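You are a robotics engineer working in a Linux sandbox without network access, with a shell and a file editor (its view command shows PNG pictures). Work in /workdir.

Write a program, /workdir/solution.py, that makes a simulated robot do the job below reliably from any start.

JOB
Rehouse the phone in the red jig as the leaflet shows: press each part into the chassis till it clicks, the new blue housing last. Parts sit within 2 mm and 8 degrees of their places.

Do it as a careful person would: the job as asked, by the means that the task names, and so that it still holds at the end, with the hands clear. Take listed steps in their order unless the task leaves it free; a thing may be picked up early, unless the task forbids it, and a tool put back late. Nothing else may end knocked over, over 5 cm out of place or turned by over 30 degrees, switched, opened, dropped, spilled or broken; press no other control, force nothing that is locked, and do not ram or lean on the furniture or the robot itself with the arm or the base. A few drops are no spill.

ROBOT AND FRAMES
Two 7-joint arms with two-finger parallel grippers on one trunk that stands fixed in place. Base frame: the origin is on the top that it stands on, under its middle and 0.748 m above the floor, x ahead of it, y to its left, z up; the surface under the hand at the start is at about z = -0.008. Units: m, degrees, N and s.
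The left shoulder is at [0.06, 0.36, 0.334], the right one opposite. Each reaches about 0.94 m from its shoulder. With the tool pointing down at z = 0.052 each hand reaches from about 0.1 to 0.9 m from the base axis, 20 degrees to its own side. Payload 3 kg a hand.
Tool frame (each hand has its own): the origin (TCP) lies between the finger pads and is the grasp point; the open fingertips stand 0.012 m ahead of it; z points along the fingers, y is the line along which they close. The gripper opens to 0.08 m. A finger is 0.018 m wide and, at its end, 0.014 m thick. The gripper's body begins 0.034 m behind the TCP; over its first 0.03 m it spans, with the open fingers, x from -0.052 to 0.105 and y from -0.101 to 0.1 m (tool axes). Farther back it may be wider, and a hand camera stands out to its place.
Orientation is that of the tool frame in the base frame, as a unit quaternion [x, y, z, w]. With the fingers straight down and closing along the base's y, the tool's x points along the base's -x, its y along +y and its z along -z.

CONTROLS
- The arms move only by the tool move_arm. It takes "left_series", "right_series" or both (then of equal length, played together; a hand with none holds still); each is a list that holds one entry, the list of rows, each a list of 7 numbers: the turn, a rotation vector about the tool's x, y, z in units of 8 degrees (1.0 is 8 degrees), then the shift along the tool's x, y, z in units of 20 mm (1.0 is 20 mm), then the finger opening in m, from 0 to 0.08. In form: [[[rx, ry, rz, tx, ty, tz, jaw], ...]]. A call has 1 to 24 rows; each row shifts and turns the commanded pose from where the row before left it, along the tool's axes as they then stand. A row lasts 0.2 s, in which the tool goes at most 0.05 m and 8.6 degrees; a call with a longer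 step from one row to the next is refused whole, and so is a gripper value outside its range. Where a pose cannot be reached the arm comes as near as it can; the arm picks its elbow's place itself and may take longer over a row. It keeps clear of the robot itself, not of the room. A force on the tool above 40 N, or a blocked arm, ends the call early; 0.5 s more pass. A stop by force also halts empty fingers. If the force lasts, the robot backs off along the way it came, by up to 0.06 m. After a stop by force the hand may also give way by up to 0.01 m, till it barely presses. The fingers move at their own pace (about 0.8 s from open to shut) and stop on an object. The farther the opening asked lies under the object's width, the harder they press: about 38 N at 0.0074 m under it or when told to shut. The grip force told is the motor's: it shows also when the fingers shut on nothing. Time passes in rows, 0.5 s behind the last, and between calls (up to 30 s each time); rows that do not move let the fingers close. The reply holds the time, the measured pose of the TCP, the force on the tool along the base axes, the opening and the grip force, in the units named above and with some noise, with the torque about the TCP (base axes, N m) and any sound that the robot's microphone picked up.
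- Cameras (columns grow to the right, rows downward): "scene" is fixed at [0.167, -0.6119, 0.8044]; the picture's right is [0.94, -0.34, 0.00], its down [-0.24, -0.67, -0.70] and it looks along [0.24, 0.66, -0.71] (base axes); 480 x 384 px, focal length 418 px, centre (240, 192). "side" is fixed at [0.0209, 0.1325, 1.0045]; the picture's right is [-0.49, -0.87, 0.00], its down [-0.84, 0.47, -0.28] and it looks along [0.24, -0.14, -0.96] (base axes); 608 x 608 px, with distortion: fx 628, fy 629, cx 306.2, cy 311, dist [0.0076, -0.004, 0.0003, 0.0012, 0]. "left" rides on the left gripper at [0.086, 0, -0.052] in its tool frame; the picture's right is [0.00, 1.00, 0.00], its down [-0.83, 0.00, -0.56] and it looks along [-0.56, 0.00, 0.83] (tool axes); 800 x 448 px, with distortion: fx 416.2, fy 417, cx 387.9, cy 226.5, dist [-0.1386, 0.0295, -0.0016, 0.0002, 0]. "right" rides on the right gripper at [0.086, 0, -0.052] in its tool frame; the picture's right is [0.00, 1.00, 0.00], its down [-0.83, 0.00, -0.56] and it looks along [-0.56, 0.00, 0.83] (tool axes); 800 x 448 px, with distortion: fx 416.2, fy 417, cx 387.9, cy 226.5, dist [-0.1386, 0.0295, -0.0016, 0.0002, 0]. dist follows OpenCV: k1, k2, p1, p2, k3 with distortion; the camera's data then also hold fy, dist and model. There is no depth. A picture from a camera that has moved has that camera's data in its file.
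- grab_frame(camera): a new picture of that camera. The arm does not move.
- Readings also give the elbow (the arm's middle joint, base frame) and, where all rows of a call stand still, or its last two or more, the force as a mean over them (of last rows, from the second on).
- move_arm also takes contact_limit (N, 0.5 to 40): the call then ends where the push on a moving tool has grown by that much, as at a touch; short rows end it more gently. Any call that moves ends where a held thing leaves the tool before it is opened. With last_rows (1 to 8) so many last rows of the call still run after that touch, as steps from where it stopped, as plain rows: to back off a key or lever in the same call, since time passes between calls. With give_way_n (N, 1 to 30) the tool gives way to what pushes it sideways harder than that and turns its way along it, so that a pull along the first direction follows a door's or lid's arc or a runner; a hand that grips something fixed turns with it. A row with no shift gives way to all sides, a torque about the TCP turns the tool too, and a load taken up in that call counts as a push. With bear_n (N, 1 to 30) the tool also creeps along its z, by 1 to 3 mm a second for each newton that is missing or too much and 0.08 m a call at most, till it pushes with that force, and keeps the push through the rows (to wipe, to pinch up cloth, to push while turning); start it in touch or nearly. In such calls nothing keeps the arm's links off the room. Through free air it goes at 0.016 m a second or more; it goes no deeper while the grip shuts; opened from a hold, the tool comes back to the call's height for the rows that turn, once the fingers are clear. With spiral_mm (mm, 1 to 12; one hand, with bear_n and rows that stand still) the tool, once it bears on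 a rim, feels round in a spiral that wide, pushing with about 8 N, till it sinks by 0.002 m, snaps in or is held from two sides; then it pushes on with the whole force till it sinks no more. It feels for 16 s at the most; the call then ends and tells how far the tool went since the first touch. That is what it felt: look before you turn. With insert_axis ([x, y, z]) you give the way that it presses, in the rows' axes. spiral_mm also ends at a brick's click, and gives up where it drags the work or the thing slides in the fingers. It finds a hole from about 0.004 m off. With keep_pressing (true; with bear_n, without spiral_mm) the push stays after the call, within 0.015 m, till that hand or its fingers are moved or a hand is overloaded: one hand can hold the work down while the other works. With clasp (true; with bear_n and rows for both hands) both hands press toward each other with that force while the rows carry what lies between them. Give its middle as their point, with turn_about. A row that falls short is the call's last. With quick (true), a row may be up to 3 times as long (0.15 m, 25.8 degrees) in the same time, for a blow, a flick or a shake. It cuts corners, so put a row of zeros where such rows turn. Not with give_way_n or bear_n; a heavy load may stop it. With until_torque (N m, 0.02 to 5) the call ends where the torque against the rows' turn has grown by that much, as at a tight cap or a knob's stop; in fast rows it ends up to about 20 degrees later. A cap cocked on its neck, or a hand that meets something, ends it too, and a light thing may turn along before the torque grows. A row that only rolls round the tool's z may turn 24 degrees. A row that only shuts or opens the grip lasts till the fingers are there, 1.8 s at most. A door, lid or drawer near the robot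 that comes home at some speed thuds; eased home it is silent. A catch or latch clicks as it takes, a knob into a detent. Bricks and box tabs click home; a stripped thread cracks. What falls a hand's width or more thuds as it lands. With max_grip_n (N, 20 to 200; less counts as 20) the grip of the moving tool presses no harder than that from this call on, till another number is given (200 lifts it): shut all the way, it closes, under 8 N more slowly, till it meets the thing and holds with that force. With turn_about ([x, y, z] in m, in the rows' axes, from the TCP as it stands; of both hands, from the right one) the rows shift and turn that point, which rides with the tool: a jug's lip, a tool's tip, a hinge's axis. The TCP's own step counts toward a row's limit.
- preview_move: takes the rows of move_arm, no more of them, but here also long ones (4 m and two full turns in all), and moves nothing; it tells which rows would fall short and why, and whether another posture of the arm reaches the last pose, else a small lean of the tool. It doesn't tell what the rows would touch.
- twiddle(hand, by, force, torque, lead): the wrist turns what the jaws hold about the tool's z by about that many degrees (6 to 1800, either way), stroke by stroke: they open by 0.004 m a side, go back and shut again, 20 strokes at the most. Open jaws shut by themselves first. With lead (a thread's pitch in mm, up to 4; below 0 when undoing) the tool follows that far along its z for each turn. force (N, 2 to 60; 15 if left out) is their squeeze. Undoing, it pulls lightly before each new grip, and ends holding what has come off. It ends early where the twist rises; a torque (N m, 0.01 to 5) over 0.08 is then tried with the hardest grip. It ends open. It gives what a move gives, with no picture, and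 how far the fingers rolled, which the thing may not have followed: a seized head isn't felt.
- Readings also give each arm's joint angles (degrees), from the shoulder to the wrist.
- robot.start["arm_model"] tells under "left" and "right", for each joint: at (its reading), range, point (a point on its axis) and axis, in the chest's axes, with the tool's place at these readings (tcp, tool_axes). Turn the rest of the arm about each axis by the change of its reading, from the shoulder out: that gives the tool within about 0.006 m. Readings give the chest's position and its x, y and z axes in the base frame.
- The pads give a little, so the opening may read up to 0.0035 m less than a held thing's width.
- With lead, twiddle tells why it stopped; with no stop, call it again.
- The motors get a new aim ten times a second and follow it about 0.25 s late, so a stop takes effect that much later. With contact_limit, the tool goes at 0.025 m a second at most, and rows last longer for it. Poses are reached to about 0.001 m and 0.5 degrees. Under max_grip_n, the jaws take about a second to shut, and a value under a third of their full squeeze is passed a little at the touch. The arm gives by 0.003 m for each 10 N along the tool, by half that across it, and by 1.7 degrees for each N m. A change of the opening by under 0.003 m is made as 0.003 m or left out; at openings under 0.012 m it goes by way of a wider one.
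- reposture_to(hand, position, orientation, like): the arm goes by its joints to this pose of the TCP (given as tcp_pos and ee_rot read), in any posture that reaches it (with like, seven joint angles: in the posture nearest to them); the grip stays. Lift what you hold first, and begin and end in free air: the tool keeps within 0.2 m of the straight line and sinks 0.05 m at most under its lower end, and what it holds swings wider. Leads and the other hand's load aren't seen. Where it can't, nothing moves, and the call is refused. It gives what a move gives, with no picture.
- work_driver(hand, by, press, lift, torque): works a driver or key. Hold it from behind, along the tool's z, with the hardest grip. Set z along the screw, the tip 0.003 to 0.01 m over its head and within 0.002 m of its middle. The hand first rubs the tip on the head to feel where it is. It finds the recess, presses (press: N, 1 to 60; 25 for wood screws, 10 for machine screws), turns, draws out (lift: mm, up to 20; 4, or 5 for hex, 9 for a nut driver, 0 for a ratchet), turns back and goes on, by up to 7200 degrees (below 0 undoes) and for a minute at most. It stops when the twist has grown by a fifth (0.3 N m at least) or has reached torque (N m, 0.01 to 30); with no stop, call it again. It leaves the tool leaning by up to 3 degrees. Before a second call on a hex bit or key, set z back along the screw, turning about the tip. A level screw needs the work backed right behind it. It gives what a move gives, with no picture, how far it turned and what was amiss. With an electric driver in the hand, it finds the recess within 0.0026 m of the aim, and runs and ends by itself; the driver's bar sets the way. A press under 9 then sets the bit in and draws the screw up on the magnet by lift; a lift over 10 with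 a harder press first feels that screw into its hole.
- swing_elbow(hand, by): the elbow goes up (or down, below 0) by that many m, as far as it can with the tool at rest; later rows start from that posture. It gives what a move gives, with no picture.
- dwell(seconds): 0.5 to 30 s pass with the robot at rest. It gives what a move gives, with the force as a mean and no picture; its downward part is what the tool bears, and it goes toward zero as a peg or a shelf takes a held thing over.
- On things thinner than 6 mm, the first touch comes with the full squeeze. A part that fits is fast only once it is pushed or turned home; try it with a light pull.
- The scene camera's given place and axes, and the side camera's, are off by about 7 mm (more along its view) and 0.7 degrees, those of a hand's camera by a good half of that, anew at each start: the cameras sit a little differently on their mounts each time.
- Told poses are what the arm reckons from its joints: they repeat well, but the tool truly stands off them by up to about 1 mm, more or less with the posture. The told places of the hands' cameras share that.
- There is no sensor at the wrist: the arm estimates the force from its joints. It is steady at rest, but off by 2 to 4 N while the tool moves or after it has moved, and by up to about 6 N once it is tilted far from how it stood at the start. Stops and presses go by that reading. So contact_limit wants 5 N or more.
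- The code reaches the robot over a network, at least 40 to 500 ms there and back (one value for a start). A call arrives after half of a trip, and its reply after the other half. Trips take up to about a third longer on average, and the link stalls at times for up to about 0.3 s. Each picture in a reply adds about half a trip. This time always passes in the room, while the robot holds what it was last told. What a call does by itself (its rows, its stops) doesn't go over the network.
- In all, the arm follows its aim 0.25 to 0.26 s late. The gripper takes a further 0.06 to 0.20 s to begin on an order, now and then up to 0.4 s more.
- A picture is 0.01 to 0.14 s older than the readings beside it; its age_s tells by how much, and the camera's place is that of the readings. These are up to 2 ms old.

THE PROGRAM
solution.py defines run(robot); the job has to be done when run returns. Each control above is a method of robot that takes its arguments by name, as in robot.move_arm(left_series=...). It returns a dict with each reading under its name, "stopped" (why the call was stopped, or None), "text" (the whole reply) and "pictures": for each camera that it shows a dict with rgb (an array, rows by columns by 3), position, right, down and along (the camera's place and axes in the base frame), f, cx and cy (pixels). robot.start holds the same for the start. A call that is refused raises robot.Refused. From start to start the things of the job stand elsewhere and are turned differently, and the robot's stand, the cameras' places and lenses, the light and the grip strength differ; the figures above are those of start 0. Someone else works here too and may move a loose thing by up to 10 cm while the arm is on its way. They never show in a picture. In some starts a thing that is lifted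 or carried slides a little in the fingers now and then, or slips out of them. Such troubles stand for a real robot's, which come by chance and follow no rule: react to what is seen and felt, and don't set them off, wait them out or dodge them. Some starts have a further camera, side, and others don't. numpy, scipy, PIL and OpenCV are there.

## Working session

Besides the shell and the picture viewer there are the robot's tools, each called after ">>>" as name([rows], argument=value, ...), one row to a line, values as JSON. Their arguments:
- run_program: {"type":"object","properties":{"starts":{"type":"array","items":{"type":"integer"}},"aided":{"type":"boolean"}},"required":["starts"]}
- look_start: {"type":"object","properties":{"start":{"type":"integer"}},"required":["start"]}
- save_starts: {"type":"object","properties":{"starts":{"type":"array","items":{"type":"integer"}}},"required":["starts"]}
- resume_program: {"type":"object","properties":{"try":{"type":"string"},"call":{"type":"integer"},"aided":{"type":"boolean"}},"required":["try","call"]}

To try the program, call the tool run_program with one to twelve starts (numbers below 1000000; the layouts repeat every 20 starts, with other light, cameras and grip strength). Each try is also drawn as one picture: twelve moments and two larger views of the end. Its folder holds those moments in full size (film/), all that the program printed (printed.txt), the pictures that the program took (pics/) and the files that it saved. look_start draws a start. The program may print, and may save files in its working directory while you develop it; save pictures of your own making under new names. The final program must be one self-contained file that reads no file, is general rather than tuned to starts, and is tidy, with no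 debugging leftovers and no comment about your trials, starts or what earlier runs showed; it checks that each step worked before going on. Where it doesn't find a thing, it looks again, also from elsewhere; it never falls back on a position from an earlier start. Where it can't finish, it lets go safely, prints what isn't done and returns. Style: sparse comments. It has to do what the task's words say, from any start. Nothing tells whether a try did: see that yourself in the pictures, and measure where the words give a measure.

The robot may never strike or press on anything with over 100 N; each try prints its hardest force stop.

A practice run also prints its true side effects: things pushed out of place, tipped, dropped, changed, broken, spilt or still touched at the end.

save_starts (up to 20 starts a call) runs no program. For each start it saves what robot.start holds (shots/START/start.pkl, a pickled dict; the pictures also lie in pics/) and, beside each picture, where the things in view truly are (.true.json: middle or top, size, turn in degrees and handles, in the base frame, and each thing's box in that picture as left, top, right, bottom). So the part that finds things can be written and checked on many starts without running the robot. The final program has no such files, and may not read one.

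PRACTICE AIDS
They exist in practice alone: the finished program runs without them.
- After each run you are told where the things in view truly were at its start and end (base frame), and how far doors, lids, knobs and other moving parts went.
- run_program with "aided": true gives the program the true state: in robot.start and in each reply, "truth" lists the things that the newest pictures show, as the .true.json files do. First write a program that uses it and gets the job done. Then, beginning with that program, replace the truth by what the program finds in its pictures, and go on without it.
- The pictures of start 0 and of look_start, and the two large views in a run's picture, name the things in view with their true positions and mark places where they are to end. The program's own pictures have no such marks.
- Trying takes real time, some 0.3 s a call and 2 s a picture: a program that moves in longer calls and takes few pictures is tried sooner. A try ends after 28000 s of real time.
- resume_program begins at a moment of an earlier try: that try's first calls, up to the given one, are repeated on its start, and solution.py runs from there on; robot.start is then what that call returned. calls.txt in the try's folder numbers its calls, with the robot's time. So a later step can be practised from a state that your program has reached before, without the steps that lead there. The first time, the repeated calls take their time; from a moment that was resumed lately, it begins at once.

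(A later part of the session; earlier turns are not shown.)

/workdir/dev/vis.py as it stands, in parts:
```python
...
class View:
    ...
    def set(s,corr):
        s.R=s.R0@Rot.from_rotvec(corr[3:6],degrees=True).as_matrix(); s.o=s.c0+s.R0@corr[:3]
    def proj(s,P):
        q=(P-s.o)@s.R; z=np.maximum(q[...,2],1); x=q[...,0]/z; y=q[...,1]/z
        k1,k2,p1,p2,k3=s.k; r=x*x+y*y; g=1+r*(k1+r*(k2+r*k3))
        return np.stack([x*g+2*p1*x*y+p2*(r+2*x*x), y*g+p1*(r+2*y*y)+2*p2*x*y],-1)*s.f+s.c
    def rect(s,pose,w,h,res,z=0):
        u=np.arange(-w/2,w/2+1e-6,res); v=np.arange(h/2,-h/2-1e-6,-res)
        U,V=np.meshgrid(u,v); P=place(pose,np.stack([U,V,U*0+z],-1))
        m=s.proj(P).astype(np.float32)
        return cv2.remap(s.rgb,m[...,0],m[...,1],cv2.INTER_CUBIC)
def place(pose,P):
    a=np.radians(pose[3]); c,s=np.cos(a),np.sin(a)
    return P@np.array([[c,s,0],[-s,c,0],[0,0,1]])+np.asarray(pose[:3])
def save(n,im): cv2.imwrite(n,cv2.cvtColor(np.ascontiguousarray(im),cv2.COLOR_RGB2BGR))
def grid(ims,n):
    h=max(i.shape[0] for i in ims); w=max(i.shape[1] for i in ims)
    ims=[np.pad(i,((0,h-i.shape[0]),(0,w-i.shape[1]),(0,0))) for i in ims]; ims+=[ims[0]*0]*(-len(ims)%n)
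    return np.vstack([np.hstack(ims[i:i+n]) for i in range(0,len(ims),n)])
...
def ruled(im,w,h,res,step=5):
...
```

View /workdir/v/a.png

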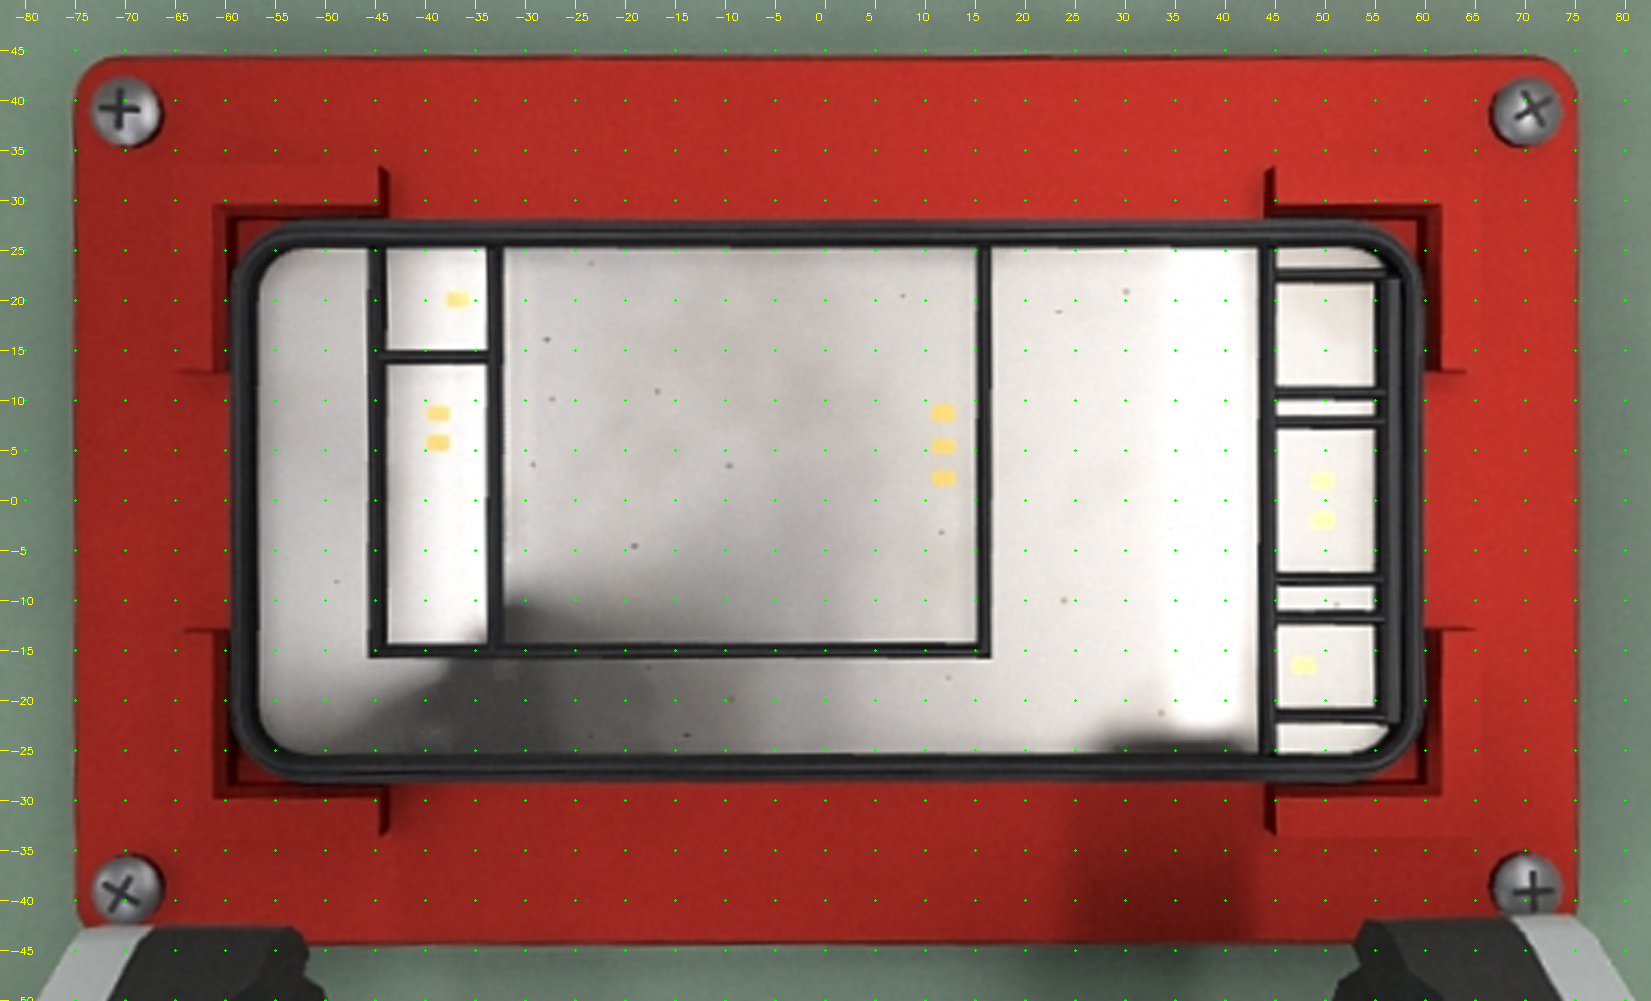

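```bash
cd /workdir; cat > dev/edge.py <<'E'
from vis import *
from scipy.optimize import least_squares
from scipy.ndimage import gaussian_filter1d
np.set_printoptions(precision=2,suppress=True,linewidth=170)
# edge rows: x,y,nx,ny,z0,z1,channel,sign  (sign: change of channel along the normal)
def seg(x0,y0,x1,y1,n,z0,z1,ch,sg,k):
    t=(np.arange(k)+.5)/k
    return np.c_[x0+(x1-x0)*t,y0+(y1-y0)*t,np.tile([*n,z0,z1,ch,sg],(k,1))]
def box(cx,cy,w,h,z0,z1,ch,sg,kx,ky,m=1.,inward=False,sides='lrbt'):
    s=-1 if inward else 1; a,b=w/2,h/2; o=[]
    if 'l' in sides:o.append(seg(cx-a,cy-b+m,cx-a,cy+b-m,(-s,0),z0,z1,ch,sg,ky))
    if 'r' in sides:o.append(seg(cx+a,cy-b+m,cx+a,cy+b-m,(s,0),z0,z1,ch,sg,ky))
    if 'b' in sides:o.append(seg(cx-a+m,cy-b,cx+a-m,cy-b,(0,-s),z0,z1,ch,sg,kx))
    if 't' in sides:o.append(seg(cx-a+m,cy+b,cx+a-m,cy+b,(0,s),z0,z1,ch,sg,kx))
    return np.vstack(o)
def ring(cx,cy,d,z0,z1,ch,sg,k):
    a=np.arange(k)*2*np.pi/k
    return np.c_[cx+d/2*np.cos(a),cy+d/2*np.sin(a),np.cos(a),np.sin(a),np.tile([z0,z1,ch,sg],(k,1))]
CH=np.array([[1/3,1/3,1/3],[.7,-.7,0],[.7,0,-.7],[0,-.7,.7],[1,0,0]],np.float32)
def pts(E,pose,v):
    P=place(pose,np.c_[E[:,:2],E[:,5]]); N=place([0,0,0,pose[3]],np.c_[E[:,2:4],E[:,0]*0])
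    face=((v.o-P)*N).sum(1)>0
    P[:,2]=pose[2]+np.where(face,E[:,4],E[:,5])
    return P,N
def measure(E,pose,v,r,thr=3):
    P,N=pts(E,pose,v); T=np.cross(N,[0,0,1.])
    bad=np.isnan(P[:,2]); P[bad,2]=0
    u=v.proj(P); t=v.proj(P+T*.1)-u; t/=np.linalg.norm(t,axis=1)[:,None]
    n=np.c_[t[:,1],-t[:,0]]; n*=np.sign((n*(v.proj(P+N*.1)-u)).sum(1))[:,None]
    s=np.arange(-r-2,r+2.01,.25)
    prof=0
    for a in (-1,0,1):
        m=(u[:,None]+n[:,None]*s[None,:,None]+a*t[:,None]).astype(np.float32)
        prof=prof+cv2.remap(v.img,m[...,0],m[...,1],cv2.INTER_LINEAR)/3
    g=(prof*CH[E[:,6].astype(int)][:,None]).sum(2)
    g=gaussian_filter1d(g,2.8,axis=1,order=1)*4
    g=np.where(E[:,7:8]==0,abs(g),g*E[:,7:8])
    k=g[:,8:-8].argmax(1)+8; i=np.arange(len(k)); a,b,c=g[i,k-1],g[i,k],g[i,k+1]
    ok=(b>thr)&(b>=a)&(b>=c)&~bad&(u[:,0]>8)&(u[:,0]<792)&(u[:,1]>8)&(u[:,1]<440)
    q=(P-v.o)@v.R; ok&=(abs(q[:,0]/q[:,2])<1.2)&(abs(q[:,1]/q[:,2])<.8)
    d=s[k]+.25*np.clip(.5*(a-c)/(a-2*b+c-1e-9),-1,1)
    return u+n*d[:,None],n,ok
def resid(E,pose,v,m):
    q,n,ok=m; P,_=pts(E[ok],pose,v)
    return np.nan_to_num(((v.proj(P)-q[ok])*n[ok]).sum(1))
def draw(E,pose,v,k=2,m=None,im=None):
    if im is None: im=cv2.resize(v.rgb,None,fx=k,fy=k,interpolation=cv2.INTER_CUBIC)
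    P,_=pts(E,pose,v)
    for i,u in enumerate(v.proj(P)):
        if np.all(abs(u)<2000): cv2.circle(im,tuple(int(round(x)) for x in ((u+.5)*k-.5)*16),14,(0,255,0) if m is None or m[2][i] else (255,0,255),-1,cv2.LINE_AA,4)
    return im
E
cat > dev/m2.py <<'E'
from edge import *
L=pickle.load(open('runs/004_start0/log.pkl','rb'));V=[View(l['pic']) for l in L[:17]]
x1=np.load('dev/m1.npy'); nan=np.nan
# z measured from the jig plate's top
D=dict(zf=3.4,zr=4.8,zrim=5.6,jw=92.5,jh=157,ow=58,oh=123,oz=2.5,xin=25.7,yb=-57.3,g1=-46.3,m0=-44.6,m1=-34.4,b0=-32.8,b1=15.3,l0=16.8,l1=44.1,t0=45.7,t1=55.9,
  bx1=14.5,bx2=16,mx1=-15.2,sx0=-13.8,c0=-22.1,c1=-11.5,e0=-7.3,e1=7.3,j0=12.4,j1=21.1)
K=list(D)
def model(x):
    d=type('o',(),dict(zip(K,x))); zf,zr=d.zf,d.zr
    H=lambda y,x0,x1,s,k,z=zr: seg(x0,y,x1,y,(0,s),zf,z,0,1,k)
    Vv=lambda x,y0,y1,s,k,z=zr: seg(x,y0,x,y1,(s,0),zf,z,0,1,k)
    E=[box(0,0,d.jw,d.jh,nan,0,1,-1,20,30,7), box(0,0,d.ow,d.oh,0,d.oz,1,1,8,25,19),
       Vv(-d.xin,-31,42,1,30,d.zrim),Vv(d.xin,-50,42,-1,30,d.zrim),H(d.yb,-19,19,1,15,d.zrim),
       H(d.g1,-24,14,-1,15),H(d.m0,-12,13,1,12),H(d.m1,-12,13,-1,12),H(d.b0,-24,13,1,15),H(d.b1,-24,13,-1,15),H(d.l0,-24,14,1,15),H(d.l1,-24,24,-1,20),
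       *[H(y,a,b,s,5) for y,s in((d.t0,1),(d.t1,-1)) for a,b in((-21,-13),(-6,6),(14,20))],
       Vv(d.bx1,-31,14,-1,20),Vv(d.bx2,-44,15,1,20),Vv(d.mx1,-43,-36,-1,6),Vv(d.sx0,-43,-36,1,6),
       *[Vv(x,47.5,54,s,6) for x,s in((d.c0,1),(d.c1,-1),(d.e0,1),(d.e1,-1),(d.j0,1),(d.j1,-1))]]
    return np.vstack(E)
n=len(V)
x=np.r_[x1[:6],x1[6:8],2,x1[9],[D[k] for k in K],np.zeros(6*n)]
def setup(x):
    dv=x[-6*n:].reshape(n,6)
    for v,d in zip(V,dv): v.set(x[:6]+d)
    return model(x[10:10+len(K)]),x[6:10],dv
for r in (4,2.5,1.5,1.5):
    E,pose,_=setup(x); M=[measure(E,pose,v,r) for v in V]
    def f(x):
        E,pose,dv=setup(x)
        return np.concatenate([resid(E,pose,v,m) for v,m in zip(V,M)]+[(dv*[1,1,1,5,5,5]).ravel()*1.0])
    s=least_squares(f,x,loss='soft_l1',f_scale=.3,max_nfev=8); x=s.x; print(len(s.fun),np.median(abs(s.fun)))
print(x[:10]); print({k:round(float(a),2) for k,a in zip(K,x[10:])}); E,pose,dv=setup(x); print(dv)
np.save('dev/m2.npy',x)
save('v/a.png',grid([draw(E,pose,V[i],2,M[i])[::-1,::-1] for i in (5,13)],1))
E
time python3 dev/m2.py
```

```text
6863 0.19132893070609125
6851 0.12766377384558097
6831 0.10522862042955929
6858 0.10686992934954825
[ -0.72  -0.99   5.69   0.27   0.06  -0.08 286.91   1.52   1.24 -84.34]
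{'zf': 2.86, 'zr': 4.47, 'zrim': 5.33, 'jw': 93.4, 'jh': 158.44, 'ow': 57.68, 'oh': 122.76, 'oz': 3.5, 'xin': 26.06, 'yb': -58.61, 'g1': -46.81, 'm0': -45.37, 'm1': -34.78, 'b0': -33.35, 'b1': 15.32, 'l0': 16.75, 'l1': 44.39, 't0': 45.81, 't1': 56.43, 'bx1': 14.65, 'bx2': 16.03, 'mx1': -15.45, 'sx0': -14.04, 'c0': -22.34, 'c1': -11.72, 'e0': -7.34, 'e1': 7.35, 'j0': 12.72, 'j1': 21.34}
[[-0.31  0.04 -0.01 -0.   -0.01  0.01]
 [ 0.14 -0.17 -0.14 -0.1   0.01  0.  ]
 [ 0.   -0.11 -0.29 -0.1   0.03  0.  ]
 [-0.02  0.15 -0.06  0.04 -0.02  0.  ]
 [ 0.21 -0.03 -0.03 -0.03  0.04  0.03]
 [ 0.13  0.07  0.09 -0.02  0.08  0.06]
 [-0.08 -0.03 -0.21  0.06  0.01 -0.01]
 [ 0.11 -0.15  0.28 -0.15  0.03  0.01]
 [ 0.03  0.29  0.11 -0.04  0.03  0.01]
 [-0.07 -0.2   0.15 -0.11 -0.01  0.01]
 [-0.32  0.34  0.35 -0.04 -0.17  0.01]
 [ 0.47 -0.06  0.41  0.01 -0.05  0.  ]
 [-0.23 -0.01  0.01  0.03 -0.01 -0.02]
 [ 0.03 -0.01 -0.2   0.08 -0.01 -0.01]
 [-0.06 -0.06 -0.07  0.07 -0.02 -0.03]
 [ 0.03  0.02  0.01  0.1  -0.03 -0.04]
 [-0.03  0.04 -0.2   0.1   0.01 -0.02]]
real	0m8.620s
user	0m12.080s
sys	0m0.152s
```

```bash
cd /workdir; cat > dev/m3.py <<'E'
from edge import *
L=pickle.load(open('runs/004_start0/log.pkl','rb'));x=np.load('dev/m2.npy')
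V=[View(l['pic'],x[:6] if l['hand']=='left' else None) for l in L]
def R(i,p,w,h,res,st=2): return ruled(V[i].rect(np.array(p),w,h,res),w,h,res,st)
a=[R(17,(356,122,10,-84),16,16,.04),R(24,(353,172,9.8,-89),16,16,.04),R(24,(351,222,10,-87),16,16,.04),R(23,(296,219,9,-86),16,16,.04)]
b=[R(23,(299,169,9.8,-88),32,16,.056),R(22,(242,191,6.5,-85),56,16,.056)]
c=[R(25,(273,113,9,0),84,14,.053)]
d=[R(33,(300,-160,7,-104),56,34,.07),R(35,(241,-149,10,-99),56,34,.07)]
rows=[np.hstack(q) for q in (a,b,c,d)]; w=max(r.shape[1] for r in rows)
save('v/a.png',np.vstack([np.pad(r,((0,0),(0,w-r.shape[1]),(0,0))) for r in rows]))
E
python3 dev/m3.py
```

```text
(no output)
```

View /workdir/v/a.png

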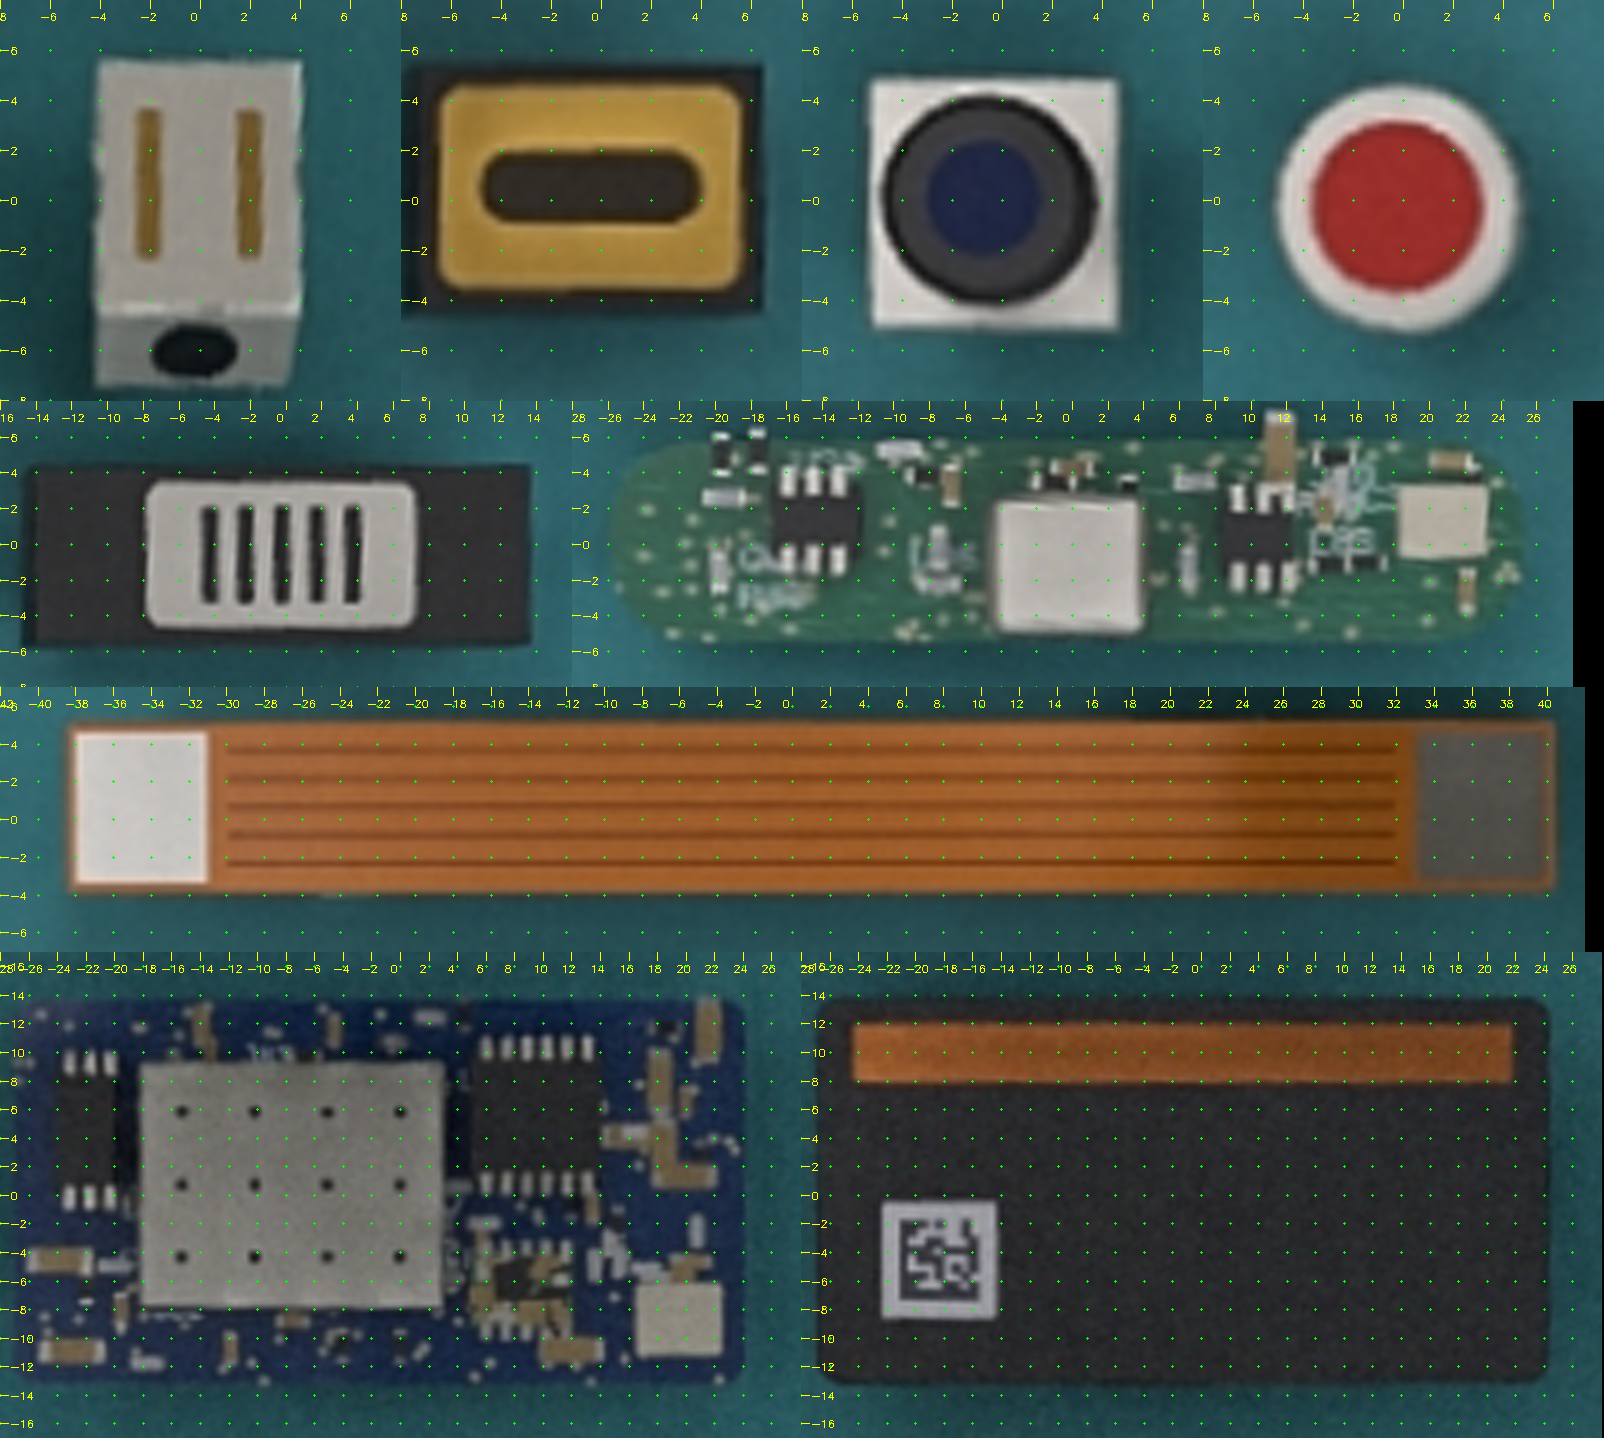

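```bash
cd /workdir; cat > dev/lib1.py <<'E'
import numpy as np, cv2, pickle
from scipy.spatial.transform import Rotation as Rot
np.set_printoptions(precision=2, suppress=True, linewidth=200)
def down(yaw, pitch=0.0, roll=0.0):
    return (Rot.from_euler('z', yaw, degrees=True) * Rot.from_euler('y', pitch, degrees=True) * Rot.from_euler('x', roll, degrees=True)).as_matrix() @ np.diag([-1., 1, -1])
KNOWN = None
class Arm:
    def __init__(s, robot, name):
        s.robot, s.name = robot, name
        s.take(robot.start); s.jaw = s.gap; s.cp, s.cR = s.p, s.R
    def take(s, r):
        s.r = r
        s.p = np.array(r[s.name + '_tcp_pos']) * 1000; s.R = Rot.from_quat(r[s.name + '_ee_rot']).as_matrix()
        s.gap = r[s.name + '_finger_gap'] * 1000; s.f = np.array(r[s.name + '_ft_force']); s.grip = r[s.name + '_gripper_force']
    def extra(s):
        return [l for l in s.r['text'].split('\n') if not l.startswith(('clock', 'left_', 'right_', 'chest', 'left joints', 'right joints'))]
    def show(s, tag=''):
        print(tag, s.name[0], 't', s.r['clock'], 'p', s.p, 'e', s.p - s.cp, Rot.from_matrix(s.R @ s.cR.T).as_rotvec(degrees=True), 'f', s.f, 'gap %.1f' % s.gap, s.grip, s.r['stopped'] or '', s.extra() or '')
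    def path(s, pts, step=40, **k):
        rows = []
        for p, R, jaw in pts:
            p = s.cp if p is None else np.array(p, float); R = s.cR if R is None else R
            if jaw is not None: s.jaw = jaw
            rv = Rot.from_matrix(s.cR.T @ R).as_rotvec(); d = p - s.cp
            n = max(1, int(np.ceil(max(np.linalg.norm(d) / step, np.degrees(np.linalg.norm(rv)) / 8))))
            for i in range(n):
                Ri = s.cR @ Rot.from_rotvec(rv * i / n).as_matrix()
                rows.append([*np.degrees(rv) / n / 8, *(Ri.T @ d) / n / 20, s.jaw / 1000])
            s.cp, s.cR = p, R
        for i in range(0, len(rows), 24):
            r = s.robot.move_arm(**{s.name + '_series': [[list(map(float, x)) for x in rows[i:i + 24]]]}, **k)
            s.take(r)
            if r['stopped']: s.show('STOP'); break
        return r
    def go(s, p=None, R=None, jaw=None, hold=0, **k):
        return s.path([(p, R, jaw)] + [(None, None, None)] * hold, **k)
    def sync(s): s.cp, s.cR = s.p, s.R
LOG = []
def snap(a, tag):
    r = a.robot.grab_frame(camera=a.name)
    LOG.append(dict(tag=tag, hand=a.name, pic=r['pictures'][a.name], p=a.p, R=a.R, gap=a.gap, truth=r.get('truth')))
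    return r
def dump(): pickle.dump(LOG, open('log.pkl', 'wb'))
CAM = np.array([86, 0, -52.]); ALONG = np.array([-0.56, 0, 0.83])
def aim(a, target, dist, R, up=0.0):
    ray = ALONG + up * np.array([0.83, 0, 0.56]); ray = ray / np.linalg.norm(ray)
    return a.go(np.array(target) - R @ (CAM + dist * ray), R, hold=2)
E
cat dev/lib1.py - > solution.py <<'E'
def run(robot):
    L, R = Arm(robot, 'left'), Arm(robot, 'right')
    R.go([400, -250, 330]); R.show(); R.go([350, -350, 330], down(0)); R.show()
    L.go([400, 270, 350], down(0)); L.show()
    L.go([300, 150, 150], down(0)); L.show()
    for y in (-90, 0, 60, 0):
        L.go([300, 50 + y / 2, 150], down(y, y / 4)); L.show('turn')
    L.go([300, 0, 100], down(0)); L.show()
    rng = np.random.default_rng(0)
    for name in ('plain', 'updown', 'diag', 'spiral', 'slow'):
        for k in range(5):
            T = np.array([300, 0, 60]) + rng.uniform(-30, 30, 3) * [1, 1, 0]
            L.go(T + [0, 0, 15], down(0)); L.go(T); out = [L.p - T]
            for i in range(4):
                c = L.cp - (L.p - T) * (1 if name != 'plain' else 1)
                if name == 'plain': L.go(c, hold=1)
                if name == 'updown': L.path([(c + [0, 0, 5], None, None), (c, None, None)])
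                if name == 'slow': L.path([(c + [0, 0, 5], None, None), (c, None, None)], step=1)
                if name == 'diag': L.path([(c + [4, 4, 5], None, None), (c + [0, 0, 5], None, None), (c, None, None)], step=3)
                if name == 'spiral': L.path([(c + np.array([np.cos(j * 1.57), np.sin(j * 1.57), 0]) * 2.5 * (1 - j / 16), None, None) for j in range(17)])
                out.append(L.p - T)
            L.go(L.cp - [0, 0, 3], step=1)
            print(name, *out, 'then', L.p - T, 'cmd', L.cp - T, Rot.from_matrix(L.R @ L.cR.T).as_rotvec(degrees=True))
    L.go([300, 0, 150], down(0))
    for j in (80, 60, 40, 20, 10, 0):
        L.go(jaw=j, hold=3); L.show('jaw'); snap(L, 'jaw')
    L.go([300, 0, 150], down(-90), jaw=20)
    R.go([300, -250, 150], down(90, -56)); R.show()
    aim(R, [300, 0, 142], 125, down(90, -56)); R.show(); snap(R, 'finger')
    L.go(jaw=0, hold=3); snap(R, 'finger')
    R.go([300, -150, 130], down(90, -80)); R.show()
    L.go([300, 0, 220], down(-50), jaw=40)
    aim(R, [300, 0, 212], 170, down(90, -75)); R.show(); snap(R, 'finger')
    dump()
E
python3 - <<'E'
import re
s=open('/workdir/solution.py').read()
s=s.replace("aim(R, [300, 0, 142], 125, down(90, -56))","aim(R, [300, 0, 140], 170, down(90, -40), up=0.29)").replace("R.go([300, -250, 150], down(90, -56))","R.go([300, -250, 150], down(90, -40))")
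s=s.replace("down(90, -80)","down(90, -55)").replace("170, down(90, -75))","210, down(90, -60), up=0.29)")
open('/workdir/solution.py','w').write(s)
E
```

```text
(no output)
```

>>> run_program(starts=[0])

```text
start 0: the program ran to its end; ended at 334 s after 207 calls; force stops 0; side effects: none; picture: runs/005_start0/film.png
truly, at the start (base frame, m): blue logic board middle [0.3, -0.16, 0.007], turned -104.0 degrees; green socket board middle [0.242, 0.191, 0.007], turned -85.0 degrees; square camera middle [0.351, 0.222, 0.008], turned -87.0 degrees; gold earpiece middle [0.353, 0.172, 0.007], turned -89.0 degrees; white headphone jack middle [0.356, 0.122, 0.008], turned -84.0 degrees; round vibration motor middle [0.296, 0.219, 0.007], turned -86.0 degrees; long loudspeaker middle [0.299, 0.169, 0.007], turned -88.0 degrees; orange link strip middle [0.273, 0.113, 0.007], turned -90.0 degrees; black board shield middle [0.241, -0.149, 0.007], turned -99.0 degrees; small phone battery middle [0.174, -0.136, 0.008], turned -101.0 degrees; new blue housing middle [0.216, -0.24, 0.009], turned -103.0 degrees; phone leaflet middle [0.529, 0.156, 0.125], turned -80.0 degrees; large parts mat middle [0.225, -0.195, 0.002], turned -101.0 degrees; stripped phone chassis middle [0.287, 0.001, 0.005], turned -84.0 degrees; blue charging board middle [0.339, 0.316, 0.034], turned -84.0 degrees
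truly, at the end (base frame, m): blue logic board middle [0.3, -0.16, 0.007], turned -104.0 degrees; green socket board middle [0.242, 0.191, 0.007], turned -85.0 degrees; square camera middle [0.351, 0.222, 0.008], turned -87.0 degrees; gold earpiece middle [0.353, 0.172, 0.007], turned -89.0 degrees; white headphone jack middle [0.356, 0.122, 0.008], turned -84.0 degrees; round vibration motor middle [0.296, 0.219, 0.007], turned -86.0 degrees; long loudspeaker middle [0.299, 0.169, 0.007], turned -88.0 degrees; orange link strip middle [0.273, 0.113, 0.007], turned -90.0 degrees; black board shield middle [0.241, -0.149, 0.007], turned -99.0 degrees; small phone battery middle [0.174, -0.136, 0.008], turned -101.0 degrees; new blue housing middle [0.216, -0.24, 0.009], turned -103.0 degrees; stripped phone chassis middle [0.287, 0.001, 0.005], turned -84.0 degrees; small parts mat middle [0.299, 0.169, -0.002], turned -87.0 degrees; phone leaflet middle [0.529, 0.156, 0.125], turned -80.0 degrees; large parts mat middle [0.225, -0.195, 0.002], turned -101.0 degrees; blue port bung middle [0.243, 0.285, 0.01], turned -84.0 degrees
 [ 0.74  0.31 -2.5 ] cmd [-0.75 -0.24 -2.6 ] [ 0.11 -0.11  0.  ]
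spiral [ 1.33  0.28 -0.1 ] [0.63 0.48 0.  ] [-0.27 -0.12 -0.1 ] [-0.17 -0.12  0.2 ] [ 0.13 -0.32 -0.4 ] then [-0.17 -0.32 -2.6 ] cmd [-1.53 -0.53 -3.  ] [ 0.11 -0.11  0.  ]
spiral [1.62 0.06 0.2 ] [ 0.22  0.96 -0.2 ] [ 0.02 -0.14  0.4 ] [ 0.02 -0.44 -0.1 ] [ 0.82  0.26 -0.4 ] then [ 0.82 -0.34 -3.4 ] cmd [-1.88 -0.45 -3.3 ] [ 0.11 -0.11  0.  ]
slow [2.43 0.19 0.4 ] [-0.07  0.29 -0.3 ] [0.23 0.29 0.5 ] [ 0.33 -0.61 -0.1 ] [-0.27  0.79  0.7 ] then [-0.17  0.79 -2.3 ] cmd [-2.91 -0.16 -3.5 ] [ 0.11 -0.11  0.  ]
slow [2.58 0.28 1.4 ] [-0.02 -0.02 -1.  ] [ 0.08 -0.52  0.4 ] [0.08 0.38 0.5 ] [-0.22  0.28 -0.1 ] then [-0.12  0.18 -3.3 ] cmd [-2.72 -0.11 -4.3 ] [ 0.11 -0.11  0.  ]
slow [2.13 0.47 0.8 ] [ 0.53 -0.03 -0.1 ] [-0.07  0.07  0.5 ] [0.03 0.07 0.5 ] [ 0.03  0.07 -0.3 ] then [ 0.03  0.17 -3.2 ] cmd [-2.62 -0.59 -4.7 ] [ 0.11 -0.11  0.  ]
slow [2.47 0.25 1.3 ] [0.37 0.25 0.  ] [-0.33 -0.25 -0.6 ] [ 0.17 -0.35  0.5 ] [ 0.17  0.55 -0.8 ] then [ 0.07  0.45 -2.7 ] cmd [-2.68  0.09 -4.2 ] [ 0.11 -0.11  0.  ]
slow [2.68 0.12 1.  ] [0.48 0.12 0.5 ] [-0.42  0.42 -0.3 ] [-0.12 -0.18 -0.1 ] [ 0.38 -0.38  0.5 ] then [ 0.28  0.02 -3.2 ] cmd [-2.61 -0.5  -4.1 ] [ 0.11 -0.11  0.  ]
jaw l t 310.0 p [302.6   0.5 151.6] e [2.6 0.5 1.6] [ 0.11 -0.11  0.  ] f [ 0.2 -1.2 -1.1] gap 79.9 0.0  
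jaw l t 311.8 p [302.7   0.4 151.5] e [2.7 0.4 1.5] [ 0.11 -0.11  0.  ] f [ 0.3 -1.2 -1. ] gap 59.9 0.1  
jaw l t 313.6 p [302.7   0.4 151.6] e [2.7 0.4 1.6] [ 0.11 -0.11  0.  ] f [ 0.1 -1.1 -1.1] gap 40.0 0.0  
jaw l t 315.4 p [302.7   0.4 151.6] e [2.7 0.4 1.6] [ 0.11 -0.11  0.  ] f [ 0.1 -1.2 -1.1] gap 20.0 0.1  
jaw l t 317.2 p [302.7   0.4 151.5] e [2.7 0.4 1.5] [ 0.11 -0.11  0.  ] f [ 0.2 -1.2 -1.1] gap 10.0 0.1  
jaw l t 319.0 p [302.7   0.4 151.5] e [2.7 0.4 1.5] [ 0.11 -0.11  0.  ] f [ 0.1 -1.2 -1.1] gap 0.0 29.9  
 r t 324.6 p [ 327.1 -305.2  248.7] e [ 27.1 -55.2  98.7] [-17.17  17.19 -46.99] f [-0.2  2.6  0.7] gap 79.9 0.1  ["right hand out of reach, approached as far as the arm can: row 7 (row 7: the arm would meet the robot's body; short by 0.016 m and 7.0 degrees)"]
 r t 326.8 p [ 500.6 -159.2  260.2] e [ 200.6  -114.6    14.25] [-17.13  17.43 -47.14] f [-0.7  1.3  0.5] gap 79.9 0.2  
 r t 330.6 p [ 386.6 -243.6  192.7] e [ 86.6 -93.6  62.7] [-17.1   17.11 -47.05] f [0.6 1.1 0.8] gap 79.9 0.1  
 r t 334.2 p [ 473.5 -197.7  340.7] e [173.5  -80.45  35.97] [-17.22  17.1  -46.75] f [-0.6  2.7 -0.3] gap 79.9 0.0
```

```bash
cd /workdir; cat $(ls -d runs/* | tail -1)/printed.txt | tr -s ' '
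```

```text
 r t 1.2 p [ 400.1 -250. 330.9] e [0.1 0. 0.9] [ 0.11 -0.34 0.11] f [ 0.5 1.5 -0.2] gap 79.9 0.1 
 r t 2.4 p [ 349.6 -349.8 329.6] e [-0.4 0.2 -0.4] [ 0.34 0. -0.23] f [-0.4 0.3 0.8] gap 79.9 0.1 
 l t 4.4 p [399.8 269.8 350.6] e [-0.2 -0.2 0.6] [ 0.11 -0.11 0.23] f [ 0.4 -1. -1. ] gap 79.9 0.1 
 l t 6.5 p [299.8 150.1 150.4] e [-0.2 0.1 0.4] [0.11 0. 0.11] f [ 1.7 -0.3 -0.7] gap 79.9 0.1 
turn l t 9.6 p [299.6 4.5 149.9] e [-0.4 -0.5 -0.1] [-0.09 -0.32 -0.35] f [1.3 1.1 0.9] gap 79.9 0.1 
turn l t 12.6 p [300. 50.2 149.9] e [ 0. 0.2 -0.1] [0. 0. 0.34] f [ 0.6 -0.9 -1.3] gap 79.9 0.0 
turn l t 14.8 p [300.2 79.7 150.2] e [ 0.2 -0.3 0.2] [-0.22 0.03 0.23] f [-0.5 -0.6 0. ] gap 79.9 0.0 
turn l t 17.0 p [300.2 50. 150.2] e [0.2 0. 0.2] [ 0.23 -0.23 -0.23] f [-0.1 1.1 -1.8] gap 79.9 0.1 
 l t 18.0 p [299.2 -0.1 99.2] e [-0.8 -0.1 -0.8] [ 0.34 -0.11 0. ] f [ 0.9 1. -0.2] gap 79.9 0.0 
plain [-0.02 -0.09 -0.1 ] [0.08 0.11 0.1 ] [0.08 0.11 0.1 ] [0.08 0.11 0.1 ] [0.08 0.11 0.1 ] then [-0.22 0.21 -3.3 ] cmd [-0.23 -0.25 -3.2 ] [ 0.11 -0.11 0. ]
plain [-0.29 0. 0. ] [-0.19 0.1 0.1 ] [ 0.51 -0.2 0. ] [-0.39 0. 0. ] [ 0.41 -0.2 0.1 ] then [ 0.61 -0.2 -2.9 ] cmd [ 0.37 0.08 -3.1 ] [ 0.11 -0.11 0. ]
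plain [ 0.4 -0.07 0.6 ] [ 0.1 0.33 -0.2 ] [ 0.1 0.23 -0.2 ] [-0.7 0.03 -0.2 ] [-0.2 -0.27 -0.3 ] then [ 0.1 -0.57 -2.8 ] cmd [ 0.09 -0.52 -3. ] [ 0.11 -0.11 0. ]
plain [-0. -0.15 -0.3 ] [-0.1 -0.05 -0.1 ] [-0.1 0.05 -0.2 ] [0.3 1.05 0.4 ] [-0.1 -0.25 0. ] then [-0.4 -0.05 -2.5 ] cmd [-0.08 -0.9 -2.8 ] [ 0.11 -0.11 0. ]
plain [-0.34 0.48 -0.2 ] [-0.24 0.58 0.1 ] [ 0.46 -0.62 0.1 ] [-0.54 -0.52 0.1 ] [-0.04 0.38 0.1 ] then [ 0.66 0.38 -3.2 ] cmd [ 0.68 0.06 -3.1 ] [ 0.11 -0.11 0. ]
updown [-0.84 0.51 0. ] [ 0.26 -0.19 -0.1 ] [ 0.26 -0.09 0.2 ] [-0.64 0.11 -0.2 ] [0.86 0.61 0.1 ] then [ 0.76 0.31 -2.6 ] cmd [ 0.96 -0.34 -2.9 ] [ 0.11 -0.11 0. ]
updown [-0.28 0.84 0.1 ] [-0.18 -0.16 -0.1 ] [0.12 0.24 0.1 ] [ 0.02 -0.06 -0.3 ] [ 0.02 -0.16 0.1 ] then [-0.08 0.24 -3.2 ] cmd [ 0.33 -0.86 -2.8 ] [ 0.11 -0.11 0. ]
updown [-0.16 0.96 -0.2 ] [-0.56 -0.44 0. ] [0.64 0.06 0.3 ] [-0.36 0.16 -0.4 ] [-0.46 -0.24 -0.1 ] then [-0.26 0.06 -3.3 ] cmd [ 0.43 -0.75 -2.7 ] [ 0.11 -0.11 0. ]
updown [-0.22 0.88 -0.1 ] [ 0.08 -0.82 0.2 ] [-0.02 0.28 -0.6 ] [0.08 0.08 0.5 ] [-0.82 -0.52 0.1 ] then [-0.72 -0.42 -3.1 ] cmd [ 0.09 -0.42 -3. ] [ 0.11 -0.11 0. ]
updown [-0.25 0.97 -0.2 ] [-0.15 -0.43 0.7 ] [-0.05 -0.63 -0.2 ] [0.35 0.47 0. ] [ 0.05 -0.53 -0.4 ] then [ 0.15 -0.63 -3.3 ] cmd [ 0.1 -0.37 -3.3 ] [ 0.11 -0.11 0. ]
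diag [0.09 0.06 0.4 ] [-0.71 0.16 -0.9 ] [ 0.39 -0.04 0.5 ] [-0.31 -0.14 -0.1 ] [-0.01 -0.04 0.2 ] then [ 0.19 0.06 -3.1 ] cmd [ 0.53 -0.06 -2.9 ] [ 0.11 -0.11 0. ]
diag [-0.29 0.38 -0.8 ] [ 0.01 -0.42 0.3 ] [-0.39 -0.02 0.2 ] [0.31 0.08 0.3 ] [0.21 0.38 0.2 ] then [ 0.01 0.18 -2.6 ] cmd [ 0.36 -0.01 -3. ] [ 0.11 -0.11 0. ]
diag [-0.05 0.43 0. ] [ 0.25 -0.47 0.7 ] [-0.35 0.43 -0.4 ] [-0.25 0.23 -0.7 ] [1.05 0.03 0.7 ] then [ 0.75 0.03 -2.5 ] cmd [ 0.4 -0.62 -2.6 ] [ 0.11 -0.11 0. ]
diag [-0.07 0.21 0.4 ] [ 0.43 0.01 -0.6 ] [ 0.03 -0.09 0.2 ] [-0.17 0.51 -0.1 ] [ 0.13 0.01 -0.3 ] then [-0.07 0.01 -2.3 ] cmd [-0.23 -0.63 -2.9 ] [ 0.11 -0.11 0. ]
diag [ 0.34 0.33 -0.4 ] [-0.06 -0.27 0.3 ] [0.14 0.13 0.4 ] [0.14 0.13 0.1 ] [-0.16 0.03 -0.1 ] then [-0.16 0.03 -3.4 ] cmd [-0.57 -0.3 -3.4 ] [ 0.11 -0.11 0. ]
spiral [ 0.48 -0.13 0.4 ] [-0.02 0.27 -0.8 ] [0.38 0.37 0.1 ] [-0.02 -0.03 -0.2 ] [ 0.38 -0.13 0.3 ] then [-0.52 -0.23 -2.2 ] cmd [-0.83 -0.48 -2.5 ] [ 0.11 -0.11 0. ]
spiral [ 0.76 0.54 -0.5 ] [ 0.16 -0.36 0.3 ] [ 0.26 0.44 -0.1 ] [-0.54 0.14 0.2 ] [ 0.46 -0.16 0. ] then [ 0.46 -0.26 -3.1 ] cmd [-0.64 -0.77 -2.9 ] [ 0.11 -0.11 0. ]
spiral [0.94 0.61 0.1 ] [ 0.04 -0.39 -0.4 ] [-0.36 0.01 0. ] [ 0.14 0.01 -0.1 ] [0.84 0.51 0.4 ] then [ 0.74 0.31 -2.5 ] cmd [-0.75 -0.24 -2.6 ] [ 0.11 -0.11 0. ]
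spiral [ 1.33 0.28 -0.1 ] [0.63 0.48 0. ] [-0.27 -0.12 -0.1 ] [-0.17 -0.12 0.2 ] [ 0.13 -0.32 -0.4 ] then [-0.17 -0.32 -2.6 ] cmd [-1.53 -0.53 -3. ] [ 0.11 -0.11 0. ]
spiral [1.62 0.06 0.2 ] [ 0.22 0.96 -0.2 ] [ 0.02 -0.14 0.4 ] [ 0.02 -0.44 -0.1 ] [ 0.82 0.26 -0.4 ] then [ 0.82 -0.34 -3.4 ] cmd [-1.88 -0.45 -3.3 ] [ 0.11 -0.11 0. ]
slow [2.43 0.19 0.4 ] [-0.07 0.29 -0.3 ] [0.23 0.29 0.5 ] [ 0.33 -0.61 -0.1 ] [-0.27 0.79 0.7 ] then [-0.17 0.79 -2.3 ] cmd [-2.91 -0.16 -3.5 ] [ 0.11 -0.11 0. ]
slow [2.58 0.28 1.4 ] [-0.02 -0.02 -1. ] [ 0.08 -0.52 0.4 ] [0.08 0.38 0.5 ] [-0.22 0.28 -0.1 ] then [-0.12 0.18 -3.3 ] cmd [-2.72 -0.11 -4.3 ] [ 0.11 -0.11 0. ]
slow [2.13 0.47 0.8 ] [ 0.53 -0.03 -0.1 ] [-0.07 0.07 0.5 ] [0.03 0.07 0.5 ] [ 0.03 0.07 -0.3 ] then [ 0.03 0.17 -3.2 ] cmd [-2.62 -0.59 -4.7 ] [ 0.11 -0.11 0. ]
slow [2.47 0.25 1.3 ] [0.37 0.25 0. ] [-0.33 -0.25 -0.6 ] [ 0.17 -0.35 0.5 ] [ 0.17 0.55 -0.8 ] then [ 0.07 0.45 -2.7 ] cmd [-2.68 0.09 -4.2 ] [ 0.11 -0.11 0. ]
slow [2.68 0.12 1. ] [0.48 0.12 0.5 ] [-0.42 0.42 -0.3 ] [-0.12 -0.18 -0.1 ] [ 0.38 -0.38 0.5 ] then [ 0.28 0.02 -3.2 ] cmd [-2.61 -0.5 -4.1 ] [ 0.11 -0.11 0. ]
jaw l t 310.0 p [302.6 0.5 151.6] e [2.6 0.5 1.6] [ 0.11 -0.11 0. ] f [ 0.2 -1.2 -1.1] gap 79.9 0.0 
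jaw l t 311.8 p [302.7 0.4 151.5] e [2.7 0.4 1.5] [ 0.11 -0.11 0. ] f [ 0.3 -1.2 -1. ] gap 59.9 0.1 
jaw l t 313.6 p [302.7 0.4 151.6] e [2.7 0.4 1.6] [ 0.11 -0.11 0. ] f [ 0.1 -1.1 -1.1] gap 40.0 0.0 
jaw l t 315.4 p [302.7 0.4 151.6] e [2.7 0.4 1.6] [ 0.11 -0.11 0. ] f [ 0.1 -1.2 -1.1] gap 20.0 0.1 
jaw l t 317.2 p [302.7 0.4 151.5] e [2.7 0.4 1.5] [ 0.11 -0.11 0. ] f [ 0.2 -1.2 -1.1] gap 10.0 0.1 
jaw l t 319.0 p [302.7 0.4 151.5] e [2.7 0.4 1.5] [ 0.11 -0.11 0. ] f [ 0.1 -1.2 -1.1] gap 0.0 29.9 
 r t 324.6 p [ 327.1 -305.2 248.7] e [ 27.1 -55.2 98.7] [-17.17 17.19 -46.99] f [-0.2 2.6 0.7] gap 79.9 0.1 ["right hand out of reach, approached as far as the arm can: row 7 (row 7: the arm would meet the robot's body; short by 0.016 m and 7.0 degrees)"]
 r t 326.8 p [ 500.6 -159.2 260.2] e [ 200.6 -114.6 14.25] [-17.13 17.43 -47.14] f [-0.7 1.3 0.5] gap 79.9 0.2 
 r t 330.6 p [ 386.6 -243.6 192.7] e [ 86.6 -93.6 62.7] [-17.1 17.11 -47.05] f [0.6 1.1 0.8] gap 79.9 0.1 
 r t 334.2 p [ 473.5 -197.7 340.7] e [173.5 -80.45 35.97] [-17.22 17.1 -46.75] f [-0.6 2.7 -0.3] gap 79.9 0.0 
```

```bash
cd /workdir; python3 -c "
import sys;sys.path.insert(0,'dev')
from vis import *
L=pickle.load(open('runs/005_start0/log.pkl','rb'));V=[View(l['pic']) for l in L]
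g=lambda im:(255*(im/255.)**.6).astype(np.uint8)
a=[cv2.resize(g(V[i].rgb[338:,120:660]),None,fx=3,fy=3,interpolation=cv2.INTER_CUBIC) for i in (0,2,4,5)]
save('v/a.png',grid(a,1))
save('v/b.png',grid([g(V[i].rgb[::-1,::-1]) for i in (6,8)],2))
"
```

```text
(no output)
```

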